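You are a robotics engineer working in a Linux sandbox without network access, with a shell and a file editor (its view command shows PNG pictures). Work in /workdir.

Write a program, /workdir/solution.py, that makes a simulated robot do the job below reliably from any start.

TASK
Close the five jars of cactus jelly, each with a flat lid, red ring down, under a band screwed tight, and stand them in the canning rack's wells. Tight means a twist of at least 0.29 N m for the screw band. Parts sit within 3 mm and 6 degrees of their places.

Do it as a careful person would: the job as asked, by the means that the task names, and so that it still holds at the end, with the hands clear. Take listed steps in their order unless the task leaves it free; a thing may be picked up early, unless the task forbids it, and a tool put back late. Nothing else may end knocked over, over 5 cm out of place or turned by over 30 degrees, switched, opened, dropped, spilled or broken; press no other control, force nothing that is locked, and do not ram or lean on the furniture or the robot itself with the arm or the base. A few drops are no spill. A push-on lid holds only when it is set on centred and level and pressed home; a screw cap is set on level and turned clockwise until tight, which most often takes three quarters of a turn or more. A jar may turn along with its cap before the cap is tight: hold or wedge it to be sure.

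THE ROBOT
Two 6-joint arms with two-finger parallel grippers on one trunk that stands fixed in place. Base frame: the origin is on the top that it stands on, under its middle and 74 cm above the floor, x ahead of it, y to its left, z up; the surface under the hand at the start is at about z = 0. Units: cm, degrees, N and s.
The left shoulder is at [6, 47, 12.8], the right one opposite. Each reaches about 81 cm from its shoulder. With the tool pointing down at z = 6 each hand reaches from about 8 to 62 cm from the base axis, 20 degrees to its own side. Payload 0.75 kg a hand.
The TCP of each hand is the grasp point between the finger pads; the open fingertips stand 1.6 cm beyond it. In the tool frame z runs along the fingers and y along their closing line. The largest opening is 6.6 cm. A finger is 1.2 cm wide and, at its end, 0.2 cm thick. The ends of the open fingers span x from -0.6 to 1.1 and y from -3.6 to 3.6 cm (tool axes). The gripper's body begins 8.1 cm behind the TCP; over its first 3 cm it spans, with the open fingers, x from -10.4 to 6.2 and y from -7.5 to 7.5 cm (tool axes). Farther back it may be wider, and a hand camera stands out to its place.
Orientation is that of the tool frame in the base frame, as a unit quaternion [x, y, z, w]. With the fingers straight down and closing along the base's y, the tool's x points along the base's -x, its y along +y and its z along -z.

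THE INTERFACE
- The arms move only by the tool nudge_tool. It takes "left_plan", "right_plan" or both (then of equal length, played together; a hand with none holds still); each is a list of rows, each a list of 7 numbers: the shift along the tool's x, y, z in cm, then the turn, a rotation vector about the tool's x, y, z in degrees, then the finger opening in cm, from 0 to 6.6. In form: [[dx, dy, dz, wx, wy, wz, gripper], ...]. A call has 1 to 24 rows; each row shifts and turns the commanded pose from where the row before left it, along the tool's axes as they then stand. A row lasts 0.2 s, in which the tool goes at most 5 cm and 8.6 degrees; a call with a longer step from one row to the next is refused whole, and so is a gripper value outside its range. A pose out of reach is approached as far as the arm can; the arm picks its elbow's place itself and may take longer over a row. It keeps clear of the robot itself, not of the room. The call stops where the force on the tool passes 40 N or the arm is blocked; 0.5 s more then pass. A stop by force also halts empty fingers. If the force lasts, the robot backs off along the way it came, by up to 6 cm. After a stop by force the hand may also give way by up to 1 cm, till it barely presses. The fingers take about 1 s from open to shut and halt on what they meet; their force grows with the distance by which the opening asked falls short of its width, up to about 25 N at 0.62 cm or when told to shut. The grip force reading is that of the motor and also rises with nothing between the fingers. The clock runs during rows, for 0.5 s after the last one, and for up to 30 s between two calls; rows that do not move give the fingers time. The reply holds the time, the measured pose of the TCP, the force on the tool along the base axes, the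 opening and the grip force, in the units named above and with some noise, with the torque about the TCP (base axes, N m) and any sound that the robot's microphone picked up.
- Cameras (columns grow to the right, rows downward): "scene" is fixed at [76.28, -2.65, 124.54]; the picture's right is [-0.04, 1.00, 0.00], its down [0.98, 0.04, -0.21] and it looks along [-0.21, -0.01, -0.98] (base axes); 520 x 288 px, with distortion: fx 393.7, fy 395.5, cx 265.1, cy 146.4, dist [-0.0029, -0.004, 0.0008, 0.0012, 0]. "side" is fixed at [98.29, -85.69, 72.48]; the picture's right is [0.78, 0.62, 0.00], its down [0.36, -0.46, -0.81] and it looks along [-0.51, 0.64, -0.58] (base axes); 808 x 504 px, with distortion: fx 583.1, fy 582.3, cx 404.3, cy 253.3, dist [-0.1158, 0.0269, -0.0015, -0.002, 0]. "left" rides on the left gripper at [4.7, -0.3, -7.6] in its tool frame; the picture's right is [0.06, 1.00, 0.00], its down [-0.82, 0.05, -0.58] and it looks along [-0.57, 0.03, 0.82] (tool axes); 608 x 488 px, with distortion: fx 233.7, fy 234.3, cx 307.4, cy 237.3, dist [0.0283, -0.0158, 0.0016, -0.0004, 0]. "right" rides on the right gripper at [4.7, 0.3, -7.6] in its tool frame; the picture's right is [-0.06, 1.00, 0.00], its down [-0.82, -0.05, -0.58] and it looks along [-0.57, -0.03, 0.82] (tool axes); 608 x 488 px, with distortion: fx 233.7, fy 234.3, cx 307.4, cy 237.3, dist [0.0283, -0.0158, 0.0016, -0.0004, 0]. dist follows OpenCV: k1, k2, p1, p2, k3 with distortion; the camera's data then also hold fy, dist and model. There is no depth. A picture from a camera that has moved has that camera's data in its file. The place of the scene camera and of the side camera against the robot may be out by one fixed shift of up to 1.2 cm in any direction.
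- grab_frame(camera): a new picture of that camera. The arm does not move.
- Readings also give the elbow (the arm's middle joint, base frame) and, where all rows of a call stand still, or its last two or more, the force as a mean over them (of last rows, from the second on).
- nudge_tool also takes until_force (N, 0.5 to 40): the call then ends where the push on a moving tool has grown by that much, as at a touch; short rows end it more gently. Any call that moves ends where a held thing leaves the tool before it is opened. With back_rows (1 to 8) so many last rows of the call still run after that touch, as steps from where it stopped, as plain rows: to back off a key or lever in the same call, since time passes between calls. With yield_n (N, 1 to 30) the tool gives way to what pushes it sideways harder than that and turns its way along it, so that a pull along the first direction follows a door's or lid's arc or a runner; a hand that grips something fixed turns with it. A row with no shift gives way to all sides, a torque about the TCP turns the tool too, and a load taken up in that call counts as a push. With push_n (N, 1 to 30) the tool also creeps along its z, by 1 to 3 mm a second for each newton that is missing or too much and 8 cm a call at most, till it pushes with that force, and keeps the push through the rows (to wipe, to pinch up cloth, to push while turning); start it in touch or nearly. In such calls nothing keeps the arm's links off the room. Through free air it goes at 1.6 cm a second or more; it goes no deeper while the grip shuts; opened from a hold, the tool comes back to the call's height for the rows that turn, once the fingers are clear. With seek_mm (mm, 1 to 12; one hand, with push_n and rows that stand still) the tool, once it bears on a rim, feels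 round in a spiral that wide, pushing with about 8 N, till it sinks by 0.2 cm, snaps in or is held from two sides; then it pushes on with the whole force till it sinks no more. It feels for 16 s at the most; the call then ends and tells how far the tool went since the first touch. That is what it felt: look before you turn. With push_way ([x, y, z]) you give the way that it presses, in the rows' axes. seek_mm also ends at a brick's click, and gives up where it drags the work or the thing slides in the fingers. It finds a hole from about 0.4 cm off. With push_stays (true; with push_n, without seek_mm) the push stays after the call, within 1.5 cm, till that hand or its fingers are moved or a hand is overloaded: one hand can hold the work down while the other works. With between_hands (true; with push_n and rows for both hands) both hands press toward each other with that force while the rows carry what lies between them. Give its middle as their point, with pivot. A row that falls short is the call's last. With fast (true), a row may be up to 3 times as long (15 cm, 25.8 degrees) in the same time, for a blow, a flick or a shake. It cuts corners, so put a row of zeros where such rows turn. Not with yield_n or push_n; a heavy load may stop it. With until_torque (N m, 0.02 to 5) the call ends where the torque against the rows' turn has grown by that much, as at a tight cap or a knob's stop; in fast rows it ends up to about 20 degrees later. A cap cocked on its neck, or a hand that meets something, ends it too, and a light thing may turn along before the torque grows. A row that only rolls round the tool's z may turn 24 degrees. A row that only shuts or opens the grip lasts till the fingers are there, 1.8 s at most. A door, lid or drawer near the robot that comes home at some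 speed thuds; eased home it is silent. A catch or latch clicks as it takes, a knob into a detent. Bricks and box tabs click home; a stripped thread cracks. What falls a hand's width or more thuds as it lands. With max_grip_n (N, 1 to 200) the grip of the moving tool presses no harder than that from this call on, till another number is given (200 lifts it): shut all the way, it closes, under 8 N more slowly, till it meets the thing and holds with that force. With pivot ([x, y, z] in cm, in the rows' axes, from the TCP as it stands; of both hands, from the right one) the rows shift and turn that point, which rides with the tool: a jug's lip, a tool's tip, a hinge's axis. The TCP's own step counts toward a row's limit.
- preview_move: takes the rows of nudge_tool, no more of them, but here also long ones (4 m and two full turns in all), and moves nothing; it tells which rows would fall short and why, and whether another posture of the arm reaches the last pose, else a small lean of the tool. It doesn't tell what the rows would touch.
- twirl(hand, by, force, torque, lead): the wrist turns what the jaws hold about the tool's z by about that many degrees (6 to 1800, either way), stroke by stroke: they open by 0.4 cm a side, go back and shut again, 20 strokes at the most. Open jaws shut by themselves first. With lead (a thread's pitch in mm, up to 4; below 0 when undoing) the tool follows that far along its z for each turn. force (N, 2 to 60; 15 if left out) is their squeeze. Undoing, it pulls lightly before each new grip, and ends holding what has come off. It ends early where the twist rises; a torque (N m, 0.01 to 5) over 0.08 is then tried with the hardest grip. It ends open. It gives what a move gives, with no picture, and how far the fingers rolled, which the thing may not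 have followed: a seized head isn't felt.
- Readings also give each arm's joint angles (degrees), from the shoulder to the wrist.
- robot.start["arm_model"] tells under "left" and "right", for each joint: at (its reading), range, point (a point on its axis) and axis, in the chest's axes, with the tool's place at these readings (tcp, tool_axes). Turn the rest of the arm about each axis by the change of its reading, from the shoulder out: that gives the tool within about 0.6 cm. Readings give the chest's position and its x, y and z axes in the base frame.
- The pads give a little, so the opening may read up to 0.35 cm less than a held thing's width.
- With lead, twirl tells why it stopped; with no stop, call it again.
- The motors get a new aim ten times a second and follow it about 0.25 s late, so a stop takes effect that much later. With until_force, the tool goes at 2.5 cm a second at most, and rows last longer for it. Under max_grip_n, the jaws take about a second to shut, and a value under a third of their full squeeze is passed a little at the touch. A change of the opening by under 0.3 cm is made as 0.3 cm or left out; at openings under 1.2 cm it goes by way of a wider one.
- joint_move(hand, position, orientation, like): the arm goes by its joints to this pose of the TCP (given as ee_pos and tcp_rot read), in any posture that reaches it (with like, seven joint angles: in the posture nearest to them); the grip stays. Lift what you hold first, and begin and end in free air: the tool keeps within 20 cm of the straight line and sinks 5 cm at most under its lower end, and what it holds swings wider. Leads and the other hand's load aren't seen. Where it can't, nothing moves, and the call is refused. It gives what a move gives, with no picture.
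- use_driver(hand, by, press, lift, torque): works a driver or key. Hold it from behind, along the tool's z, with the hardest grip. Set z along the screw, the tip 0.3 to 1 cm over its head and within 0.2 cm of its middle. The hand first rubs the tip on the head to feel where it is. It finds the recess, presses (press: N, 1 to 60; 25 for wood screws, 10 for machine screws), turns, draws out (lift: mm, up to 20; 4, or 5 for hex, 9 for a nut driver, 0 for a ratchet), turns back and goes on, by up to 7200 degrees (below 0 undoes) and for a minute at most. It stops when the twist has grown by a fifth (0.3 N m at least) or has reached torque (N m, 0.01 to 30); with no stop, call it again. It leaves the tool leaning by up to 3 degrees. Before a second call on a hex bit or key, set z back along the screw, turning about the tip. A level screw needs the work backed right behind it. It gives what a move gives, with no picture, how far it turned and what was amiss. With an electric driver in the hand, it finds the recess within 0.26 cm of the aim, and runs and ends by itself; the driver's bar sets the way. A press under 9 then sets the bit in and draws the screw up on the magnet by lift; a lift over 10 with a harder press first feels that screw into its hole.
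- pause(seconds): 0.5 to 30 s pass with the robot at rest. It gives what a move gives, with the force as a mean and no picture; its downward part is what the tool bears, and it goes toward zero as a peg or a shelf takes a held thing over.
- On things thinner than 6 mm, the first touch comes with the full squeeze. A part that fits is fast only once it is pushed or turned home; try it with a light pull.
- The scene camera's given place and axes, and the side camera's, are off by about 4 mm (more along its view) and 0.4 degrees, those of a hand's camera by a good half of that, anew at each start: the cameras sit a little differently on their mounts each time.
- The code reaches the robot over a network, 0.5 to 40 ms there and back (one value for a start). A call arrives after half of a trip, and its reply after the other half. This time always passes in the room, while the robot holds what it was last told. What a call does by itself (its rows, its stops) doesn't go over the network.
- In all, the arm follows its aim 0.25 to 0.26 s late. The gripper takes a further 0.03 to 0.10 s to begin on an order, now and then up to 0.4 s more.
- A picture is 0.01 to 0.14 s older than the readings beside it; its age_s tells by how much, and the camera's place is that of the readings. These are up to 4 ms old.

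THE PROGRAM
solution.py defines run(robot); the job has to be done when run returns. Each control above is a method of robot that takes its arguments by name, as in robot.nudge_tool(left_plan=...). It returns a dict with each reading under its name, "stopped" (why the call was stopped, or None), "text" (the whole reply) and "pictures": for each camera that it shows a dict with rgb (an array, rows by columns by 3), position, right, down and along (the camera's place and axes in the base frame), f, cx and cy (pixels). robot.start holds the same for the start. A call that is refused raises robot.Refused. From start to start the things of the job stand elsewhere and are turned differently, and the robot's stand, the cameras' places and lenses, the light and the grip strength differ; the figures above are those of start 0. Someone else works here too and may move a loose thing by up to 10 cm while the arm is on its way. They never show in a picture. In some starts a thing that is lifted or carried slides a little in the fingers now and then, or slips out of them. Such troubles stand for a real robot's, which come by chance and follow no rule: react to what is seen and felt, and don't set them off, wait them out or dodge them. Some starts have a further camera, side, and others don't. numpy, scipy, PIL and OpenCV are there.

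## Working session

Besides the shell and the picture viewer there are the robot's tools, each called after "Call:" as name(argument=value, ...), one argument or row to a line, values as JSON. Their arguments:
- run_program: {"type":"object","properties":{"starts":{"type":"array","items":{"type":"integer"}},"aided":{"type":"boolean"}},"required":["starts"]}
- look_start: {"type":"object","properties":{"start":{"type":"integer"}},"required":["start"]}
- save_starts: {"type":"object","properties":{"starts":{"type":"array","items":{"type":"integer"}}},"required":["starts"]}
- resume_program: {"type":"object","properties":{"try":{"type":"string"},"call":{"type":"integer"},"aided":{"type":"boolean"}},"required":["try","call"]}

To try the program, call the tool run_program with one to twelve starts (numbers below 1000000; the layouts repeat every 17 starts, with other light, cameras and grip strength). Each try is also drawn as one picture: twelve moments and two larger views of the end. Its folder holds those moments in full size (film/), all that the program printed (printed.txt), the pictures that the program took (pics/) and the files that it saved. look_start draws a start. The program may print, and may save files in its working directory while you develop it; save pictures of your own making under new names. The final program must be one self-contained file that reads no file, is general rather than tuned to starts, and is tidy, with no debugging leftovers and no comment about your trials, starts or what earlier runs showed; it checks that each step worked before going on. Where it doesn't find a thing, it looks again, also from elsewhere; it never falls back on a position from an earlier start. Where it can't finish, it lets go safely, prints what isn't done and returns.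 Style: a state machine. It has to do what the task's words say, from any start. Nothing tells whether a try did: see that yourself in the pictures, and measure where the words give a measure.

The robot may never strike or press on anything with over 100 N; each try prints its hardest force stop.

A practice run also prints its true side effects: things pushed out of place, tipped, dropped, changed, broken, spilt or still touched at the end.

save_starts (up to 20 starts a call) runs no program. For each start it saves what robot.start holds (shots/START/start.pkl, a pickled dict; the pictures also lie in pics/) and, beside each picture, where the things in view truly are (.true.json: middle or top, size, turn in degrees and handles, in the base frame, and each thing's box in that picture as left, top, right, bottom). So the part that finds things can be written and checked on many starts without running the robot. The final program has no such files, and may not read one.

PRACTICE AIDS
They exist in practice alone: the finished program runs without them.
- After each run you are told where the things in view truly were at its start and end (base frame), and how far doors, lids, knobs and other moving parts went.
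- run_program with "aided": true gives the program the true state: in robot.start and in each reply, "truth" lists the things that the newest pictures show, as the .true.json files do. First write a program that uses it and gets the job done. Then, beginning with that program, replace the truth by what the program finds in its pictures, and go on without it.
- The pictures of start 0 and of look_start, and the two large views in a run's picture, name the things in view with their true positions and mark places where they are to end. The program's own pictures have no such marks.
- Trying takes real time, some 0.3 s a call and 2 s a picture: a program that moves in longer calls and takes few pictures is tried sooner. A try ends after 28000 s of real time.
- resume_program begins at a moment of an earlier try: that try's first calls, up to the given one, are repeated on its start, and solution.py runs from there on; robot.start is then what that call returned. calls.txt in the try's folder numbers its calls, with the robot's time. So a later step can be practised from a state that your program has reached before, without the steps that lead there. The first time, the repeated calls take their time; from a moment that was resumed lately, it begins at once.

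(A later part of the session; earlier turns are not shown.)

```bash
cd /workdir && grep -n "def \|^class " src/f_job.py src/e_room.py src/d_find.py | cut -c1-150; cat runs/114_start260/printed.txt
```

```text
src/f_job.py:25:class Grip:
src/f_job.py:30:    def __init__(self, point, offset, r, stops=((0.0, 0.0), (0.0, 3.0)), up=UP):
src/f_job.py:36:def lid_grips(yaw, normal, height):
src/f_job.py:46:def band_grips(yaw, normal):
src/f_job.py:53:def neck_grips(yaw, pitch):
src/f_job.py:57:def mouth_grips(jar):
src/f_job.py:72:def body_grips(floor, jar):
src/f_job.py:87:class Push:
src/f_job.py:92:    def __init__(self, jar, way, along=0.0, step=0.0, free=0.0):
src/f_job.py:97:    def outcome(self, floor):
src/f_job.py:104:    def grips(self, yaw):
src/f_job.py:117:def pushes_on(floor, jar):
src/f_job.py:127:def root_grips(yaw, pitch, up=UP, stops=((0.0, 0.0), (0.0, 4.6))):
src/f_job.py:132:def ring_hooks(way, yaw):
src/f_job.py:140:def crowding(gap):
src/f_job.py:145:def cost(moves):
src/f_job.py:149:def twist_of(readings):
src/f_job.py:154:def levelled(r, held):
src/f_job.py:159:def seen_well(part, quality=0.4):
src/f_job.py:163:class Work(Part):
src/f_job.py:167:    def __init__(self, centre):
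src/f_job.py:173:    def closed(self):
src/f_job.py:177:class Job:
src/f_job.py:180:    def __init__(self, robot):
src/f_job.py:193:    def run(self, state):
src/f_job.py:203:    def change(self):
src/f_job.py:209:    def make_way_for(self, arm):
src/f_job.py:215:    def scene(self):
src/f_job.py:218:    def open_scene(self):
src/f_job.py:226:    def domain(self, arm):
src/f_job.py:230:    def loose(self, kind):
src/f_job.py:233:    def missing(self, kind):
src/f_job.py:240:    def notice(self, shot, kinds):
src/f_job.py:260:    def lose(self, jar):
src/f_job.py:266:    def lying_in(self, shot, kind, taken):
src/f_job.py:272:    def search(self, arm):
src/f_job.py:281:    def calibrate(self, arm):
src/f_job.py:307:    def examine(self, shot, part, reach=2.5):
src/f_job.py:318:    def measure_hold(self, arm, shot):
src/f_job.py:339:    def check_hold(self, arm):
src/f_job.py:345:    def top_in(self, shot, reach):
src/f_job.py:358:    def top_of_work(self, arm):
src/f_job.py:370:    def place_work(self, at, lost=False):
src/f_job.py:381:    def room_for(self, arm, part, grip, spare=()):
src/f_job.py:390:    def best_grip(self, arm, parts, grips, spare=(), enough=0.75 * BERTH):
src/f_job.py:404:    def jar_in(self, well):
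src/f_job.py:407:    def waiting_jars(self):
src/f_job.py:411:    def gaps_round(self, jar):
src/f_job.py:425:    def plan(self, closed_jar=None, stands_in=None):
src/f_job.py:435:        def move(source, well, filled):
src/f_job.py:442:        def filling(well, filled):
src/f_job.py:452:    def room_to_deliver(self, arm, spot, pitch):
src/f_job.py:456:    def station_cost(self, spot):
src/f_job.py:463:    def best_station(self):
src/f_job.py:468:    def bands_near(self, spot):
src/f_job.py:471:    def free_spot(self, arm):
src/f_job.py:478:    def carrying_attitude(self, arm, place):
src/f_job.py:491:    def survey(self):
src/f_job.py:504:    def choose_station(self):
src/f_job.py:509:    def draw_rack(self):
src/f_job.py:513:        def drawn(ring):
src/f_job.py:516:        def cost_after(ring):
src/f_job.py:539:    def next_step(self):
src/f_job.py:558:    def set_down(self, arm, spot):
src/f_job.py:560:        def top(r):
src/f_job.py:572:    def leave(self, arm, spot=None):
src/f_job.py:587:    def check_release(self, arm, held, load, spot):
src/f_job.py:598:    def put_aside(self):
src/f_job.py:604:    def look_for_jars(self):
src/f_job.py:610:    def arms_by_distance(self, place):
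src/f_job.py:613:    def places_to_look(self):
src/f_job.py:627:    def find_work(self):
src/f_job.py:649:    def examine_lying(self, shot, jar, reach):
src/f_job.py:659:    def stand_up(self, jar):
src/f_job.py:673:    def ways_to_take(self, jar):
src/f_job.py:678:    def gain_by(self, push):
src/f_job.py:689:    def push_clear(self, jar):
src/f_job.py:718:    def check_mat(self):
src/f_job.py:726:    def raise_by_neck(self, arm, jar):
src/f_job.py:753:    def take_by_body(self, arm, jar):
src/f_job.py:782:    def upend(self, arm, spot):
src/f_job.py:786:        def grips(_):
src/f_job.py:817:    def take_jar(self):
src/f_job.py:822:        def grips(jar):
src/f_job.py:845:    def bring_jar(self, arm, back=False):
src/f_job.py:860:    def inspect_station(self):
src/f_job.py:895:    def choose(self, kind, part, grips):
src/f_job.py:903:    def under(self, part):
src/f_job.py:907:    def recheck(self, part, reach=2.5):
src/f_job.py:915:    def take_lid(self, lid=None):
src/f_job.py:916:        def grips(lid):
src/f_job.py:951:    def nudge_lid(self, lid):
src/f_job.py:953:        def nudges(lid):
src/f_job.py:972:    def over_jar(self, kind):
src/f_job.py:985:    def lower_on_jar(self, height, above, beside=0.0):
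src/f_job.py:994:    def set_lid(self):
src/f_job.py:1001:    def take_band(self, band=None, then=None):
src/f_job.py:1002:        def grips(band):
src/f_job.py:1022:    def set_band(self):
src/f_job.py:1036:    def tighten(self, band):
src/f_job.py:1056:    def take_closed_jar(self, well, arm, pitch):
src/f_job.py:1065:    def right_closed_jar(self):
src/f_job.py:1081:    def lift_closed_jar(self, arm, grip, pitch):
src/f_job.py:1103:    def check_rack(self, arm, well):
src/f_job.py:1121:    def move_rack(self, rack):
src/f_job.py:1126:    def stow(self, arm, well, pitch):
src/f_job.py:1152:    def inspect_closed_jar(self):
src/f_job.py:1173:    def recover(self, trouble):
src/f_job.py:1183:    def regroup(self):
src/f_job.py:1205:    def take_stock(self):
src/f_job.py:1212:    def finish(self):
src/f_job.py:1219:    def report(self):
src/f_job.py:1226:class Feel:
src/f_job.py:1229:    def __init__(self):
src/f_job.py:1233:    def free_twist(self):
src/f_job.py:1236:    def find_axis(self, misses):
src/f_job.py:1243:class Stroke:
src/f_job.py:1249:    def __init__(self, arm, band, jar, feel, stride):
src/f_job.py:1255:    def going(self):
src/f_job.py:1259:    def command(self, roll, force):
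src/f_job.py:1265:    def step(self, by, force):
src/f_job.py:1278:    def press(self):
src/f_job.py:1293:    def lift(self):
src/f_job.py:1297:    def turn(self):
src/f_job.py:1315:class WedgedStroke(Stroke):
src/f_job.py:1320:    def turn(self):
src/f_job.py:1331:def run(robot):
src/e_room.py:12:class Spot:
src/e_room.py:15:    def __init__(self, x, y, yaw=0.0, quality=0.0):
src/e_room.py:18:    def world(self, points):
src/e_room.py:21:    def local(self, points):
src/e_room.py:24:    def inside(self, point, extent):
src/e_room.py:29:def frame_outline(length, width):
src/e_room.py:37:def outline(name):
src/e_room.py:48:def fit_outline(shot, name, middle, spans):
src/e_room.py:68:def wells_of(rack):
src/e_room.py:72:def find_rack(shot, guess, span):
src/e_room.py:77:    def rings_show(rack):
src/e_room.py:86:def wells_in(shot, rack, numbers=range(WELLS)):
src/e_room.py:92:def rack_through(centres, weights, guess):
src/e_room.py:97:    def misfit(x):
src/e_room.py:104:class Room:
src/e_room.py:107:    def __init__(self):
src/e_room.py:111:    def fit(self, scene, feet):
src/e_room.py:125:    def refit(self, scene):
src/e_room.py:137:    def rack_in(self, scene):
src/e_room.py:141:    def floor(self, point):
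src/e_room.py:147:    def support(self, top):
src/e_room.py:152:    def card_distance(self, points):
src/e_room.py:156:    def distance(self, points, spare=()):
src/e_room.py:164:    def hide_card(self, shot):
src/e_room.py:169:    def of_kind(self, *kinds):
src/e_room.py:172:    def at(self, part):
src/e_room.py:176:    def forget(self, *parts):
src/e_room.py:179:    def learn(self, part):
src/d_find.py:8:def kind_by_colour(shot, centre, normal=UP):
src/d_find.py:18:def parts_in(shot, kinds, height, rough=False):
src/d_find.py:31:def mouth_shows(shot, jar):
src/d_find.py:39:def locate_lying(shot, jar, floor, reach):
src/d_find.py:53:def jelly_patches(shot, reach):
src/d_find.py:59:def fallen_jar_at(shot, kind, patch, floor, slants):
src/d_find.py:61:    def fit(middle, normal, reach):
src/d_find.py:70:def lying_jars_in(shot, kind, floor):
src/d_find.py:84:def on_plane(shot, point, height):
src/d_find.py:90:def adjust(arm, shots, kinds):
Trouble: stopped in row 8 (left hand): the held thing left the tool
Trouble: stopped in row 16 (right hand): the held thing left the tool
Trouble: the jar in work is not found
Trouble: the jar in work is not seen
Trouble: the jar in work is not found
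Trouble: the jar in work is not found
Trouble: the jar in work is not found
Trouble: the jar in work is not found
Trouble: the fallen jar is not where it was
Not done: 5 of the jars do not stand closed in the rack.
```

```bash
cd /workdir && sed -n 1,24p src/f_job.py && sed -n 159,380p src/f_job.py
```

```text
# ---------------------------------------------------------------- the job

JAR_HEIGHT, CLOSED_HEIGHT = BULK["jar"][1], BULK["closed jar"][1]
LID_RISE = 0.19  # a seated lid's top above the rim
BAND_RISE = 1.3  # a band's top above the rim, when it is well round the lid and not yet on the thread
JAR_WEIGHT, LID_SQUEEZE, SWIVEL_SQUEEZE = 4.0, 9.0, 7.0  # N
KINDS = ("jar", "lid", "band")  # in the order in which they are put together
TIGHT, MOST_STROKES = 0.29, 12  # N m, and tries to reach it
MOST_TROUBLES, MOST_SETBACKS = 40, 8  # in all, and without any progress between them
# How far from its top a jar is gripped: standing open, standing closed, lying by the neck, lying by the body.
NECK_GRIP, BAND_GRIP, MOUTH_GRIP, BODY_GRIP = 0.75, 1.7, 1.7, 5.4
ROLL_BY, CLIMB_BY, SHOVE_BY, MOST_PUSHES = 2.5, 5.6, 5.5, 16  # a fallen jar that has no room round it
DRAW_BY = 3.6  # a rack that is out of reach
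RAISED_SLANT = 42.0  # between the fingers and a jar that they have raised by its neck
ROOT_PITCHES, YAWS = (32.0, 44.0, 54.0, 62.0, 70.0, 75.0), (0, 10, -10, 20, -20, 30, -30)
# Views for calibration: ahead, aside, distance, pitch, roll and yaw.
VIEWS = [(-6, -6, 28, 0, 0, 0), (-4, 6, 26, 0, 60, 0), (0, 0, 24, 5, 130, 0), (0, -3, 24, 10, 60, 0), (8, 0, 26, 30, 0, 0),
         (0, -3, 24, 15, -60, 0), (-2, 2, 24, 5, -130, 0), (-3, -2, 22, 22, -55, 35), (-2, -3, 22, 28, 0, -30)]
# Where missing parts are looked for, from the middle of the mat or the board: ahead, and outward.
SEARCH = [(-3, 0), (-22, 14), (-24, -3), (-6, 20), (10, 20), (8, -9), (8, 9), (-12, -9), (0, -22), (-12, -24)]


def seen_well(part, quality=0.4):
    return part.quality > quality and part.shown > 0.3


class Work(Part):
    """The jar that is being closed: the kind of part that is uppermost on it, and how far its band has been turned."""
    lost = False  # DEV

    def __init__(self, centre):
        super().__init__("jar", centre)
        self.top, self.strokes, self.twists = "jar", 0, []
        self.tight = self.lost = self.wedged = False

    @property
    def closed(self):
        return Part("closed jar", self.centre + (CLOSED_HEIGHT - JAR_HEIGHT) * self.normal, self.normal)


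class Job:
    """The states of the job. Each does one step, checks it, and gives the state that comes next."""

    def __init__(self, robot):
        self.link, self.room = Link(robot), Room()
        self.arms = self.left, self.right = [Arm(self.link, hand, self.room) for hand in ("left", "right")]
        self.room.fit(Shot(robot.start["pictures"]["scene"]), [arm.shoulder for arm in self.arms])
        self.busy = self.left  # the arm that worked last
        self.station = None  # the spot of the mat where the jars are closed
        self.work = None
        self.stowed = {}  # the closed jars, by their wells
        self.tried = []  # the ways to the rack that have been begun with the jar in work
        self.pushed_from = []  # how a fallen jar lay before each push
        self.feel = Feel()
        self.troubles = self.setbacks = self.slack_bands = 0

    def run(self, state):
        while state:
            checkpoint(self, state)  # DEV
            try:
                state = state()
            except (Trouble, ArithmeticError, ValueError, cv2.error) as trouble:
                if not isinstance(trouble, Trouble): import traceback; print(traceback.format_exc())  # DEV
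                state = self.recover(trouble)

    @property
    def change(self):
        """A step that has failed is tried again from another side."""
        return (0, 0, 12, -12, 22, -22)[self.setbacks % 6]

    # ------------------------------------------------------------ looking

    def make_way_for(self, arm):
        """One arm works at a time; the other waits on its own side."""
        (self.left if arm is self.right else self.right).park()
        self.busy = arm
        return arm

    def scene(self):
        return Shot(self.link.call("grab_frame", camera="scene")["pictures"]["scene"])

    def open_scene(self):
        """The scene with both arms out of the way."""
        for arm in (self.busy, *self.arms):
            arm.park()
        shot = self.scene()
        shot.origin, shot.axes = self.room.scene_pose
        return shot

    def domain(self, arm):
        """The fixture that an arm takes its parts from, and their kinds."""
        return (self.room.mat, ("lid", "band")) if arm is self.left else (self.room.board, ("jar",))

    def loose(self, kind):
        return [part for part in self.room.of_kind(kind) if part is not self.work]

    def missing(self, kind):
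        """How many parts of a kind must be lying loose without being known."""
        used = self.work is not None and KINDS.index(kind) <= KINDS.index(self.work.top)
        held = kind != "jar" and self.left.held is not None and self.left.held.kind == kind
        lying = len(self.loose("lying jar")) if kind == "jar" else 0
        return WELLS - len(self.stowed) - used - held - lying - len(self.loose(kind))

    def notice(self, shot, kinds):
        """Takes note of the loose parts that a picture shows near by. One too many is one that has been moved."""
        self.room.hide_card(shot)
        taken = [jar for jar in (self.work, *self.stowed.values()) if jar]
        found = [part for part in parts_in(shot, kinds, USUAL_TOP[kinds[0]] - 0.5) if part.shown > 0.55
                 and size(part.centre - shot.origin) < 40 and all(apart(part.centre, jar.centre) > 6 for jar in taken)
                 and (part.kind != "jar" or abs(part.foot[2] - self.room.support(part.centre)) < 1.8)]
        new = [part for part in found if all(apart(part.centre, known.centre) > 3.5 for known in self.loose(part.kind))]
        for part in found:
            self.room.learn(part)
        for part in new:
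            tell(self, "new", part)  # DEV
            unseen = [known for known in self.loose(part.kind) if known not in found and apart(known.centre, part.centre) < 12]
            if unseen and self.missing(part.kind) < 0:
                self.room.forget(min(unseen, key=lambda known: apart(known.centre, part.centre)))
        if "jar" in kinds and self.missing("jar") > 0:
            for jar in self.lying_in(shot, "lying jar", taken):
                tell(self, "new", jar)  # DEV
                self.room.learn(jar)

    def lose(self, jar):
        """A jar that has to be found again becomes the jar in work."""
        self.room.forget(jar)
        self.work = self.work or Work(jar.middle)
        self.place_work(jar.middle, lost=True)

    def lying_in(self, shot, kind, taken):
        shot = shot.copy()
        for jar in (*taken, *self.loose("jar")):
            shot.hide_ahead(jar.outline(), 3)
        return lying_jars_in(shot, kind, self.room.floor)

    def search(self, arm):
        """Looks over an arm's side of the top, from place after place, till all its parts are known."""
        fixture, kinds = self.domain(arm)
        for ahead, outward in SEARCH:
            if max(map(self.missing, kinds)) > 0:
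                place = fixture.world([ahead, outward * np.sign(arm.shoulder[1]), USUAL_TOP[kinds[0]] - 1])
                if shot := self.make_way_for(arm).try_view(place, 22, 10 if ahead > -20 else -4, yaw=self.change):
                    self.notice(shot, kinds)

    def calibrate(self, arm):
        """Learns the errors of an arm's readings, and where its parts are. Gives the rack's turn."""
        room, (fixture, kinds) = self.room, self.domain(arm)
        axes = turn(UP, arm.facing(fixture.origin))
        middle = at_height(arm.shoulder, USUAL_TOP[kinds[0]]) + min(apart(arm.shoulder, fixture.origin), 45) * axes[:, 0]
        shots = [arm.view(middle + axes @ [ahead, aside, 0], *pose, study_fingers=True) for ahead, aside, *pose in VIEWS]
        for shot in shots:
            room.hide_card(shot)
        adjust(arm, shots, kinds)
        rack = room.rack
        for distance, pitch in ((24, 25), (20, 46)):
            shot = arm.view(at_height(rack.origin, WELL_HEIGHT), distance, pitch)
            rack = find_rack(shot, rack, 4.0)
            for k, well in wells_in(shot, rack).items():
                arm.note(shot, ("well", k), wells_of(rack)[k] - rack.origin + room.rack.origin, well)
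        places = arm.model.calibrate()
        wells = {key[1]: at for key, at in places.items() if key[0] == "well"}
        if len(wells) < 3:
            raise Trouble("the rack's wells are not seen")
        log("calibrated", arm.hand, len(arm.model.sightings), arm.model.error, arm.model.fitness, len(wells), rack.yaw)  # DEV
        arm.park()
        for key, at in places.items():
            if key[0] in kinds:
                room.learn(Part(key[0], at))
        return rack_through(wells, np.ones(len(wells)), rack).yaw

    def examine(self, shot, part, reach=2.5):
        """Finds a part again in a picture from close by. Where it is gone, notes what is seen instead."""
        found = locate_tilted(shot, locate(shot, part.kind, part.centre, part.normal, reach, 0.6 * reach, 8.0))
        self.room.forget(part)
        tell(self, "examine", found)  # DEV
        if seen_well(found) and abs(found.centre[2] - part.centre[2]) < 1.8:
            if reach < 2 or kind_by_colour(shot, found.centre, found.normal) in (part.kind, None):
                return self.room.learn(found)
        self.notice(shot, ("jar",) if part.kind == "jar" else ("lid", "band"))
        raise Trouble(f"the {part.kind} is not where it was")

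    def measure_hold(self, arm, shot):
        """Finds how a part sits in the fingers, where it may have slid or swivelled, and masks it in the picture."""
        (p, r), held, fits = shot.tool, arm.held, []
        guess = held.moved(p, r)
        searches = [partial(locate_held, shot, held, 0.6, 6), partial(locate_held, shot, held, 1.5, 36)]
        if held.kind in ("lid", "band"):
            searches.insert(0, lambda: locate(shot, held.kind, guess.centre, guess.normal, 1.2, 0.8, 10.0).moved(-r.T @ p, r.T))
        for search in searches:
            found = search()
            log("hold", found.kind, "q %.2f %.2f" % (found.quality, found.shown), "moved", r @ (found.centre - held.centre), "%.1f" % angle_between(found.normal, held.normal), "w", arm.width, arm.read("finger_force"), "ahead/up", ((r @ (found.centre - HEEL)) @ np.array([cross(r[:, 1], UP), UP]).T), arm.touches(found))  # DEV
            unmoved = size(found.centre - held.centre) < 0.35 and angle_between(found.normal, held.normal) < 4
            fits += [found] if seen_well(found, 0.45 if arm.load else 0.22 if unmoved else 0.34) and arm.touches(found) else []
            if fits and fits[-1].quality > 0.45:
                break
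        if fits:
            arm.held = max(fits, key=lambda fit: fit.quality - 0.07 * size(fit.centre - held.centre)
                           - 0.002 * angle_between(fit.normal, held.normal))
            tell(self, "hold", arm.held.moved(p, r))  # DEV
            shot.hide(arm.held.moved(p, r).outline(), 4)
        return bool(fits)

    def check_hold(self, arm):
        shot = arm.look()
        if not (arm.gripping and (self.measure_hold(arm, shot) or arm.load)):
            raise Trouble(f"the {arm.held.kind} does not sit in the fingers as it should")
        return shot

    def top_in(self, shot, reach):
        """The top of the jar in work, if a picture shows it standing within this reach of its last place."""
        jar, others = self.work, [*self.stowed.values(), *self.loose("jar")]
        self.room.hide_card(shot)
        kinds, heights = ("band",) if jar.tight else KINDS, (11.0, 13.6) if jar.lost else (jar.centre[2] + 0.4,)
        for height in heights:
            tops = [top for top in parts_in(shot, kinds, height) if apart(top.centre, jar.centre) < reach
                    and -0.7 < top.centre[2] - self.room.support(top.centre) - JAR_HEIGHT < 2.9
                    and (not jar.lost or top.quality > 0.52 and top.shown > 0.6)
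                    and all(apart(top.centre, other.centre) > 5 for other in others)]
            if tops:
                return min(tops, key=lambda top: apart(top.centre, jar.centre))

    def top_of_work(self, arm):
        """The part that is uppermost on the jar in work, and the picture that shows it."""
        jar = self.work
        for distance, pitch in ((15, 20), (26, 15)):
            shot = arm.view(jar.centre, distance, pitch, yaw=self.change)
            if top := self.top_in(shot, 12):
                log("work shows", top.kind, "off %.2f rise %.2f lean %.1f" % (apart(top.centre, jar.centre), top.centre[2] - jar.centre[2], top.lean))  # DEV
                tell(self, "top", top)  # DEV
                return top, shot
        jar.lost = True
        raise Trouble("the jar in work is not seen")

    def place_work(self, at, lost=False):
        """Takes note of where the jar in work stands. An open one that is off the mat is to be fetched anew."""
        jar = self.work
        jar.centre, jar.normal, jar.lost = at_height(at, (self.room.floor if lost else self.room.support)(at) + JAR_HEIGHT), UP, lost
        self.room.forget(jar)
        self.room.parts.append(jar)
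        if jar.top == "jar" and not lost and self.room.mat.inside(at, MAT_SIZE) < 2.5:
            self.work = None

    # ------------------------------------------------------------ planning
```

```bash
cd /workdir && sed -n 530,672p src/f_job.py && sed -n 817,895p src/f_job.py && sed -n 1173,1224p src/f_job.py && sed -n 1,88p src/d_find.py
```

```text
            arm.put(grip.point, at, step=step)
            log("draw", arm.pose[0] + arm.pose[1] @ grip.point - at, arm.read("contact_force"))  # DEV
        arm.open()
        room.rack = find_rack(arm.view(at_height(goal.origin, WELL_HEIGHT), 26, 25), goal, 4.0)
        log("drawn", room.rack.origin - rack.origin, room.rack.yaw - rack.yaw, room.rack.origin)  # DEV
        if apart(room.rack.origin, goal.origin) > DRAW_BY / 2:
            raise Trouble("the rack has not come along")
        return self.next_step

    def next_step(self):
        """Goes on with the jar in work, or else makes room for the next one and fetches it."""
        if self.work:
            return self.find_work if self.work.lost else self.inspect_closed_jar if self.work.tight else self.inspect_station
        if len(self.stowed) == WELLS:
            return self.finish
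        for jar in sorted(self.loose("lying jar"), key=lambda jar: -jar.middle[1]):
            if not self.loose("jar") or jar.middle[1] > self.room.rack.origin[1] - RACK_RADIUS - 7:
                return partial(self.stand_up, jar)
        if not self.loose("jar"):
            return self.look_for_jars
        if self.left.held and self.left.held.kind == "band":
            return self.put_aside
        for band in self.bands_near(self.station):
            if not self.left.held:
                return partial(self.take_band, band, self.put_aside)
        crowded = any(apart(lid.centre, self.station) < 14 for lid in self.loose("lid"))
        return self.take_lid if crowded and not self.left.held else self.take_jar

    def set_down(self, arm, spot):
        """Stands what an arm holds on a spot and takes the hand away. Gives the part as it then stands."""
        def top(r):
            return spot - UP * ((np.vstack([arm.held.outline(), FINGER]) - arm.held.centre) @ r[2]).min()

        kind, r = arm.held.kind, self.carrying_attitude(arm, spot)
        arm.travel(arm.held.centre, top(r) + 3 * UP, r)
        if kind != "closed jar" and self.measure_hold(arm, arm.look()):
            r = self.carrying_attitude(arm, spot)
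        arm.put(arm.held.centre, top(r) + 0.6 * UP, r, step=0.8, exact=0.2)
        arm.put(arm.held.centre, top(r) + (0.1 - 0.09 * arm.load) * UP, step=0.25, learn=False)
        self.leave(arm, spot)
        return Part(kind, spot + BULK[kind][1] * UP)

    def leave(self, arm, spot=None):
        """Lets go of what has been set down, and takes the fingers off it the way they came."""
        held, load, ahead = arm.held, arm.load, unit(cross(arm.aim[1][:, 1], UP))
        if load:
            arm.load = 0.0
            arm.shift(0.1 * UP, learn=False)
        arm.let_go(2.0 if held.kind == "band" else OPEN)
        if held.kind == "closed jar":
            arm.shift(0.2 * ahead + 0.2 * UP, step=0.3, exact=0.2)
        if held.kind == "lid":
            arm.shift(-min(0.4, arm.pose[0][2] + arm.pose[1][2] @ HEEL - self.room.floor(arm.pose[0])) * UP, step=0.3, learn=False)
        arm.shift(1.5 * (ahead if held.kind == "lid" else UP), step=0.5, learn=False)
        arm.shift((3.8 if held.kind == "closed jar" else 3.2) * UP, step=0.9)
        self.check_release(arm, held, load, spot)

    def check_release(self, arm, held, load, spot):
        """Shutting the fingers a little shows whether they have come away empty."""
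        if held.kind != "band" and arm.fingers(5.6, force=LID_SQUEEZE) > 5.9:
            arm.held, arm.load = held, load
            if load:
                arm.fingers(5.0)
            raise Trouble(f"the {held.kind} has stayed in the fingers")
        if load:
            self.place_work(spot)
            arm.open()

    def put_aside(self):
        self.room.learn(self.set_down(self.make_way_for(self.left), self.free_spot(self.left)))
        return self.next_step

    # ------------------------------------------------------------ the open jar

    def look_for_jars(self):
        self.search(self.right)
        if not self.loose("jar") and not self.loose("lying jar"):
            self.lose(Part("jar", self.room.board.origin))
        return self.next_step

    def arms_by_distance(self, place):
        return sorted(self.arms, key=lambda arm: apart(arm.shoulder, place))

    def places_to_look(self):
        """Where the jar in work was last, where the scene camera sees jelly that no known jar holds, and the whole top."""
        last = at_height(self.work.centre, 4)
        yield self.arms_by_distance(last)[0], last
        shot = self.open_scene()
        self.room.hide_card(shot)
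        for jar in (*self.stowed.values(), *self.loose("jar"), *self.loose("lying jar")):
            shot.hide(jar.outline(), 1)
        for patch in sorted(jelly_patches(shot, 80), key=partial(apart, last))[:3]:
            yield self.arms_by_distance(patch)[0], patch
        places = sorted([last, *box((22, 62), (-54, 54), (4, 4), 20)], key=partial(apart, last))
        for arm in self.arms_by_distance(last):
            yield from ((arm, place) for place in places if 25 < apart(place, arm.shoulder) < 64)

    def find_work(self):
        """The jar in work has fallen or has been moved."""
        jar, kind = self.work, "lying closed jar" if self.work.strokes else "lying jar"
        self.room.forget(*self.loose("lying closed jar"))
        for arm, place in self.places_to_look():
            if not (shot := self.make_way_for(arm).try_view(place, 25, 8, yaw=self.change)):
                continue
            top = self.top_in(shot, np.inf)
            log("look", arm.hand, place, top and (top.kind, top.centre, top.lean, top.quality, top.shown))  # DEV
            if top and (top.kind != "jar" or top.lean < 7):
                jar.top = top.kind
                self.place_work(top.centre)
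                return self.next_step
            taken = [*self.stowed.values(), *self.loose("lying jar")]
            for fallen in [Part(kind, top.centre, top.normal)] if top else self.lying_in(shot, kind, taken):
                tell(self, "found", fallen)  # DEV
                self.room.forget(jar)
                self.work = jar if jar.strokes else None
                self.room.learn(fallen)
                return partial(self.stand_up, fallen) if self.work else self.next_step
        raise Trouble("the jar in work is not found")

    def examine_lying(self, shot, jar, reach):
        found = locate_lying(shot, jar, self.room.floor(jar.middle), reach)
        tell(self, "lying", found)  # DEV
        turned = Part(jar.kind, found.foot, -found.normal)
        if not seen_well(found, 0.33) or reach > 1 and jar.normal[2] < 0.3 and mouth_shows(shot, found) < mouth_shows(shot, turned):
            self.lose(jar)
            raise Trouble("the fallen jar is not where it was")
        self.room.forget(jar)
        return self.room.learn(found)

    def stand_up(self, jar):
        """A hand takes a fallen jar by its neck if that is bare and has room round it, or else by its body."""
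        arms = self.arms_by_distance(jar.middle)
        if arms[0].held:
            return self.put_aside
        self.make_way_for(arms[0]).open()
        jar = self.examine_lying(arms[0].view(jar.middle - 3 * heading(arms[0].facing(jar.middle)), 22, 3, yaw=self.change), jar, 2.0)
        for arm, (grips, state) in itertools.product(arms, self.ways_to_take(jar)):
            with arm.unladen(OPEN):
                has_room = any(self.room_for(arm, jar, grip) > 0 for grip in grips(jar))
            if has_room:
                return self.put_aside if arm.held else partial(state, arm, jar)
        return partial(self.push_clear, jar)

    def take_jar(self):
        arm = self.make_way_for(self.right)
        rooms = {pitch: min(self.room_to_deliver(arm, self.station, pitch), BERTH) for pitch in (45, 40, 50, 55, 60)}
        pitches = sorted(rooms, key=lambda pitch: -rooms[pitch])[:3]

        def grips(jar):
            return [grip for pitch in pitches for grip in neck_grips(arm.facing(jar.centre) + self.change, pitch)]

        arm.open()
        jar = self.best_grip(arm, self.waiting_jars(), grips)[0]
        shot = arm.view(jar.centre, 18, 22, yaw=self.change)
        self.notice(shot, ("jar",))
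        jar, grip = self.best_grip(arm, [self.examine(shot, self.room.at(jar))], grips)
        arm.travel(WAIST, jar.centre - 2 * grip.ahead + 4 * UP, grip.r, exact=0.15)
        jar = self.examine(arm.look(), jar, 1.2)
        arm.put(WAIST, jar.centre + 1.7 * UP, step=0.7, exact=0.06)
        arm.put(WAIST, jar.centre + 0.3 * UP, step=0.35, exact=0.1)
        arm.put(WAIST, jar.centre + grip.offset, step=0.3)
        log("at", arm.pose[0] + arm.pose[1] @ WAIST - jar.centre - grip.offset, arm.read("contact_force"))  # DEV
        if arm.fingers(5.0) < 5.8:
            raise Trouble("the fingers have missed the jar's neck")
        self.room.forget(jar)
        self.work = Work(jar.centre)
        arm.hold(Part("jar", jar.centre), JAR_WEIGHT)
        arm.shift(3 * UP, step=1.0)
        self.check_hold(arm)
        return partial(self.bring_jar, arm)

    def bring_jar(self, arm, back=False):
        """Stands a jar on the station, or back on the board where the right hand can't take it there."""
        across, self.pushed_from = arm.held.normal[2] > -0.2, []
        back = arm is self.right and (back or across or self.work.strokes)
        spot = self.free_spot(arm) if back else self.station
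        if across:
            self.upend(arm, spot)
        else:
            self.set_down(arm, spot)
        if not back and not self.work.strokes:
            self.setbacks = 0
        return self.next_step

    # ------------------------------------------------------------ closing it

    def inspect_station(self):
        """Sees how far the jar in work has got, and whether the last part sits right."""
        arm, jar = self.make_way_for(self.left), self.work
        if not arm.held:
            arm.open()
        top, shot = self.top_of_work(arm)
        off = apart(top.centre, jar.centre)
        if off > 3 or top.kind == "jar" and top.lean > 7:
            self.place_work(top.centre, lost=top.lean > 7)
            return self.next_step
        rise = top.centre[2] - jar.centre[2]
        if KINDS.index(top.kind) > KINDS.index(jar.top):
            self.setbacks = 0
        jar.top, held = top.kind, arm.held and arm.held.kind
        if top.kind == "jar":
            rim = self.room.floor(top.centre) + JAR_HEIGHT
            jar.centre = top.centre if abs(top.centre[2] - rim) < 0.4 and top.lean < 3 else locate(
                shot, "jar", on_plane(shot, top.centre, rim), UP, 0.6, 0.3, 2.0).centre
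            return {None: self.take_lid, "lid": self.set_lid}.get(held, self.put_aside)
        if top.kind == "lid":
            if rise < 0.3 and off < 0.8:
                jar.centre, off = at_height(top.centre, jar.centre[2]), 0.0
            if off < 0.3 and top.lean < 4:
                return {None: self.take_band, "band": self.set_band}.get(held, self.put_aside)
            return self.put_aside if held else partial(self.nudge_lid if off > 0.3 and self.setbacks < 3 else self.take_lid, top)
        if held:
            return self.put_aside
        bare = colour_shares(shot, top.centre, top.normal, [0.6, 1.4, 2.1])[0] > 0.15
        if not jar.strokes and (bare or top.lean > 6 or off > 0.8):
            return partial(self.take_band, top)
        jar.centre = at_height(top.centre, jar.centre[2])
        if rise > 0.75:
            jar.tight, jar.twists = False, []
        return self.inspect_closed_jar if jar.tight else partial(self.tighten, top)

    def choose(self, kind, part, grips):
    def recover(self, trouble):
        print("Trouble:", trouble)
        self.troubles, self.setbacks = self.troubles + 1, self.setbacks + 1
        if HALT: return None  # DEV
        if self.troubles > MOST_TROUBLES + 3 or self.setbacks > MOST_SETBACKS + 3:
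            for arm in self.arms:
                arm.release()
            return self.report
        return self.regroup

    def regroup(self):
        """Gets the hands clear, finds out what they still hold, and picks the job up from there."""
        for arm in self.arms:
            if arm.held and not arm.gripping:
                if arm.held.kind not in ("lid", "band") and self.work:
                    self.place_work(arm.carried.middle, lost=True)
                arm.held, arm.load = None, 0.0
            arm.withdraw()
        given_up = self.troubles > MOST_TROUBLES or self.setbacks > MOST_SETBACKS
        for arm in self.arms:
            if arm.held and arm.held.kind not in ("lid", "band"):
                self.work = self.work or Work(arm.carried.centre)
                arm.load = JAR_WEIGHT
                return partial(self.bring_jar, arm, self.setbacks > 2)
        if self.left.held and (given_up or self.setbacks > 3):
            return self.put_aside
        if given_up:
            return self.finish
        if self.station is None:
            return self.survey
        return self.next_step if self.work and (self.work.lost or self.work.tight) else self.take_stock

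    def take_stock(self):
        if self.work:
            self.work.top = self.top_of_work(self.make_way_for(self.left))[0].kind
        for arm in self.arms:
            self.search(arm)
        return self.next_step

    def finish(self):
        if self.left.held:
            self.put_aside()
        for arm in (self.busy, *self.arms):
            arm.park()
        return self.report

    def report(self):
        undone = WELLS - len(self.stowed)
        print(f"Not done: {undone} of the jars do not stand closed in the rack." if undone else "All jars stand closed in the rack.")
        if self.slack_bands:
            print(f"Not done: {self.slack_bands} of the bands did not reach the twist that counts as tight.")



# ---------------------------------------------------------------- finding the parts

USUAL_TOP = {"lid": 2.58, "band": 2.65, "jar": 10.6}


def kind_by_colour(shot, centre, normal=UP):
    red, _, grey = colour_shares(shot, centre, normal, [0.6, 1.4, 2.1])
    _, gold_rim, grey_rim = colour_shares(shot, centre, normal, [3.0, 3.2, 3.4])
    if gold_rim > 0.35:
        return "band"
    if red > 0.12:
        return "jar"
    return "lid" if min(grey, grey_rim) > 0.5 else None


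def parts_in(shot, kinds, height, rough=False):
    """The parts of these kinds that a picture shows with their tops near a height. Rough, while its tilt is unknown."""
    found = []
    for centre, score in zip(*round_things(shot, height, 36)):
        kind, distance = kind_by_colour(shot, centre), size(centre - shot.origin)
        if score > 0.45 and kind in kinds:
            part = locate(shot, kind, centre, UP, 1.0, 0.1 * distance if rough else 1.6, 8.0)
            part = part if rough or distance > 30 else locate_tilted(shot, part)
            if part.quality > (0.48 if kind == "jar" else 0.35) and part.shown > 0.4:
                found.append(part)
    return found


def mouth_shows(shot, jar):
    """A jar's mouth has a pale rim or a golden band, while the wood shows through its foot."""
    out, closed = spokes(jar.normal, 36), jar.kind == "lying closed jar"
    back, radius = (0.85, 3.55) if closed else (0.27, 3.2)
    r, g, b = shot.colours((jar.centre - back * jar.normal + radius * out)[out @ unit(shot.origin - jar.centre) > 0.4]).T
    return np.median(1 - b / (1.6 * g + 6) if closed else b / (r + 15)) if len(r) > 2 else 0.7


def locate_lying(shot, jar, floor, reach):
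    """Fits a jar near a guess. One that lies flat is kept on the floor; one that is propped up may be seen by its top."""
    kind, flat = jar.kind, not jar.normal[2]
    face_on = not flat and unit(shot.origin - jar.centre) @ jar.normal > 0.7
    edges, (radius, height) = {"lying jar": "jar", "lying closed jar": "band"}[kind] if face_on else kind, BULK[kind]
    for reach, deep, lean in ((reach, 0.6, 10.0), (0.5, 0.1, 3.0), (0.0, 0.1, 3.0)):
        jar = locate(shot, edges, jar.centre, jar.normal, reach, deep if flat else deep + 0.4 * reach, lean if flat else 1.5 * lean)
        jar.kind = kind
        if flat:
            middle, jar.normal = on_plane(shot, jar.middle, floor + radius), heading(bearing(jar.normal))
            jar.centre = middle + height / 2 * jar.normal
    return jar


def jelly_patches(shot, reach):
    points, pixels = ground_plan(shot, BULK["jar"][0], reach, 2)
    jelly = cv2.GaussianBlur(np.float32(jelly_share(shot.pick(shot.image, pixels)) > 0.8) * shot.shows(pixels), (0, 0), 6)
    return points[(jelly == cv2.dilate(jelly, np.ones((13, 13)))) & (jelly > 0.2)]


def fallen_jar_at(shot, kind, patch, floor, slants):
    """A patch of jelly is tried as a jar that is turned every way. The slants are given with the heights of its middle."""
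    def fit(middle, normal, reach):
        return locate_lying(shot, Part(kind, middle + BULK[kind][1] / 2 * normal, normal), floor, reach)

    fits = [fit(on_plane(shot, patch, height), unit(heading(yaw) + rise * UP), 3.5) for rise, height in slants for yaw in range(0, 360, 20)]
    jar = max(fits, key=lambda fit: fit.quality * fit.shown)
    ways = [jar] if jar.normal[2] > 0.3 else [jar, fit(jar.middle, -jar.normal, 0.6)]
    return max(ways, key=lambda way: mouth_shows(shot, way) + 0.3 * way.quality)


def lying_jars_in(shot, kind, floor):
    """The jars that lie flat, or propped up on something. floor gives the height under a point."""
    found = []
    for patch in jelly_patches(shot, 26):
        jar = fallen_jar_at(shot, kind, patch, floor(patch), [(0.0, BULK["jar"][0])])
        if jar.quality < 0.5:
            propped = fallen_jar_at(shot, kind, patch, floor(patch), [(0.05, 7.0), (0.5, 5.2), (1.2, 5.6)])
            rests = -1.2 < propped.outline()[:, 2].min() < WELL_HEIGHT + 1.0 and propped.middle[2] > floor(patch) + 4.0
            if rests and propped.lean > 8 and propped.quality > max(jar.quality + 0.08, 0.48) and propped.shown > 0.7:
                jar = propped
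        found.append(jar)
    return [jar for jar in found if jar.quality > 0.43 and jar.shown > 0.55]


def on_plane(shot, point, height):
    """Where the line of sight through a point meets a level plane."""
    way = point - shot.origin
    return shot.origin + way * (height - shot.origin[2]) / way[2]
```

```bash
cd /workdir && ls runs/114_start260/pics | grep png | tr '\n' ' ' | cut -c1-3000; cat t55.py | head -30; sed -n 108,175p runs/114_start260/calls.txt | tr '\n' ';'
```

```text
000_left.png 000_right.png 000_scene.png 000_side.png 004_scene.png 006_left.png 009_left.png 011_left.png 014_left.png 016_left.png 019_left.png 021_left.png 024_left.png 028_left.png 031_left.png 033_left.png 037_right.png 040_right.png 042_right.png 045_right.png 047_right.png 050_right.png 052_right.png 055_right.png 059_right.png 062_right.png 064_right.png 067_scene.png 070_left.png 078_left.png 080_left.png 091_left.png 105_left.png 110_left.png 114_right.png 117_right.png 130_right.png 136_right.png 139_right.png 151_scene.png 153_right.png 155_right.png 168_scene.png 170_right.png 172_scene.png 174_left.png 178_right.png 180_right.png 182_right.png 184_right.png 186_right.png 189_right.png 191_right.png 193_right.png 195_right.png 199_left.png 201_left.png 203_left.png 205_left.png 208_left.png 210_left.png 212_left.png 214_left.png 216_left.png 222_right.png 224_scene.png 226_left.png 229_right.png 232_right.png 236_left.png 238_left.png 241_left.png 244_scene.png 246_left.png 248_left.png 250_left.png 252_left.png 254_left.png 257_left.png 259_left.png 263_left.png 267_left.png 270_left.png 272_left.png 275_right.png 277_right.png 279_right.png 281_right.png 284_right.png 286_right.png 288_right.png 290_right.png 294_left.png 296_scene.png 298_left.png 300_left.png 302_left.png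 304_left.png 306_left.png 309_left.png 311_left.png 313_left.png 315_left.png 317_left.png 319_left.png 323_right.png 325_right.png 327_right.png 329_right.png 333_right.png 337_right.png 340_right.png 342_right.png 344_right.png 348_left.png 350_scene.png 352_left.png 354_left.png 356_left.png 358_left.png 360_left.png 362_left.png 365_left.png 369_left.png 371_left.png 373_left.png 375_left.png 378_right.png 380_right.png 383_right.png 387_right.png 391_right.png 393_right.png 395_right.png 397_right.png 401_left.png 404_scene.png 406_left.png 408_left.png 410_left.png 412_left.png 414_left.png 416_left.png 418_left.png 423_left.png 425_left.png 427_left.png 429_left.png 432_right.png 434_right.png 436_right.png 440_right.png 445_right.png 447_right.png 449_right.png 451_right.png 455_left.png 457_scene.png 459_left.png 461_left.png 463_left.png 465_left.png 467_left.png 469_left.png 
from ld import *
import sys
ims=[]
for spec in sys.argv[3:]:
    run,calls=spec.split(':'); S=shots_of(run)
    if '-' in calls: a,b=map(int,calls.split('-')); cs=[c for c in S if a<=c<=b]
    else: cs=[int(c) for c in calls.split(',')]
    for c in cs:
        sh=S[c]; im=canvas(sh)
        if sh.held: draw(sh,sh.held.kind,sh.held.moved(*sh.tool),im)
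        im[sh.clear==0]=(im[sh.clear==0]*0.7).astype(np.uint8)
        z=float(sys.argv[2]); im=cv2.resize(im,None,fx=z,fy=z,interpolation=cv2.INTER_AREA)
        cv2.putText(im,run[-8:]+':%d'%c,(3,14),0,0.5,(0,255,0),1); ims.append(im)
sheet(ims,int(sys.argv[1]))
108 186.7 s nudge_tool;109 190.8 s nudge_tool;110 191.7 s nudge_tool;111 194.9 s nudge_tool;112 194.9 s grab_frame;113 200.7 s nudge_tool;114 200.7 s grab_frame;115 212.4 s nudge_tool;116 214.0 s nudge_tool;117 218.3 s nudge_tool;118 219.1 s nudge_tool;119 221.4 s nudge_tool;120 223.9 s nudge_tool;121 229.1 s nudge_tool;122 231.2 s nudge_tool;123 235.6 s nudge_tool;124 235.6 s grab_frame;125 239.6 s nudge_tool;126 239.7 s grab_frame;127 245.1 s nudge_tool;128 245.1 s grab_frame;129 254.2 s nudge_tool;130 257.7 s nudge_tool;131 258.5 s nudge_tool;132 259.2 s nudge_tool;133 261.5 s nudge_tool;134 264.1 s nudge_tool;135 269.4 s nudge_tool;136 273.6 s nudge_tool;137 275.9 s nudge_tool;138 280.1 s nudge_tool;139 280.1 s grab_frame;140 284.3 s nudge_tool;141 284.4 s grab_frame;142 291.6 s nudge_tool;143 291.7 s grab_frame;144 296.0 s nudge_tool;145 296.0 s grab_frame;146 303.8 s nudge_tool;147 307.2 s nudge_tool;148 307.2 s grab_frame;149 310.3 s nudge_tool;150 310.4 s grab_frame;151 313.0 s nudge_tool;152 313.0 s grab_frame;153 316.0 s nudge_tool;154 316.1 s grab_frame;155 320.8 s nudge_tool;156 320.8 s grab_frame;157 324.9 s nudge_tool;158 324.9 s grab_frame;159 328.3 s nudge_tool;160 328.3 s grab_frame;161 333.0 s nudge_tool;162 333.0 s grab_frame;163 336.7 s nudge_tool;164 336.8 s grab_frame;165 338.9 s nudge_tool;166 342.9 s nudge_tool;167 343.0 s grab_frame;168 346.1 s nudge_tool;169 346.2 s grab_frame;170 351.6 s nudge_tool;171 351.6 s grab_frame;172 356.4 s nudge_tool;173 356.4 s grab_frame;174 361.1 s nudge_tool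;175 361.1 s grab_frame;
```

```bash
cd /workdir && cat > w/cs.py <<'E'
import sys,cv2,numpy as np,glob
run,cols,z=sys.argv[1],int(sys.argv[2]),float(sys.argv[3])
ims=[]
for n in sys.argv[4].split(','):
    f=glob.glob('runs/%s/pics/%03d_*.png'%(run,int(n)))[0]
    im=cv2.imread(f); im=cv2.resize(im,(int(608*z),int(488*z)),interpolation=cv2.INTER_AREA)
    cv2.putText(im,f.split('/')[-1],(3,14),0,0.5,(0,255,0),1); ims.append(im)
while len(ims)%cols: ims.append(ims[0]*0)
cv2.imwrite('w/a.png',np.vstack([np.hstack(ims[i:i+cols]) for i in range(0,len(ims),cols)]))
E
python w/cs.py 114_start260 4 0.62 130,136,139,151,153,155,168,170,172,174,222,224,226,229,232,236,238,241,244,246
```

```text
(no output)
```

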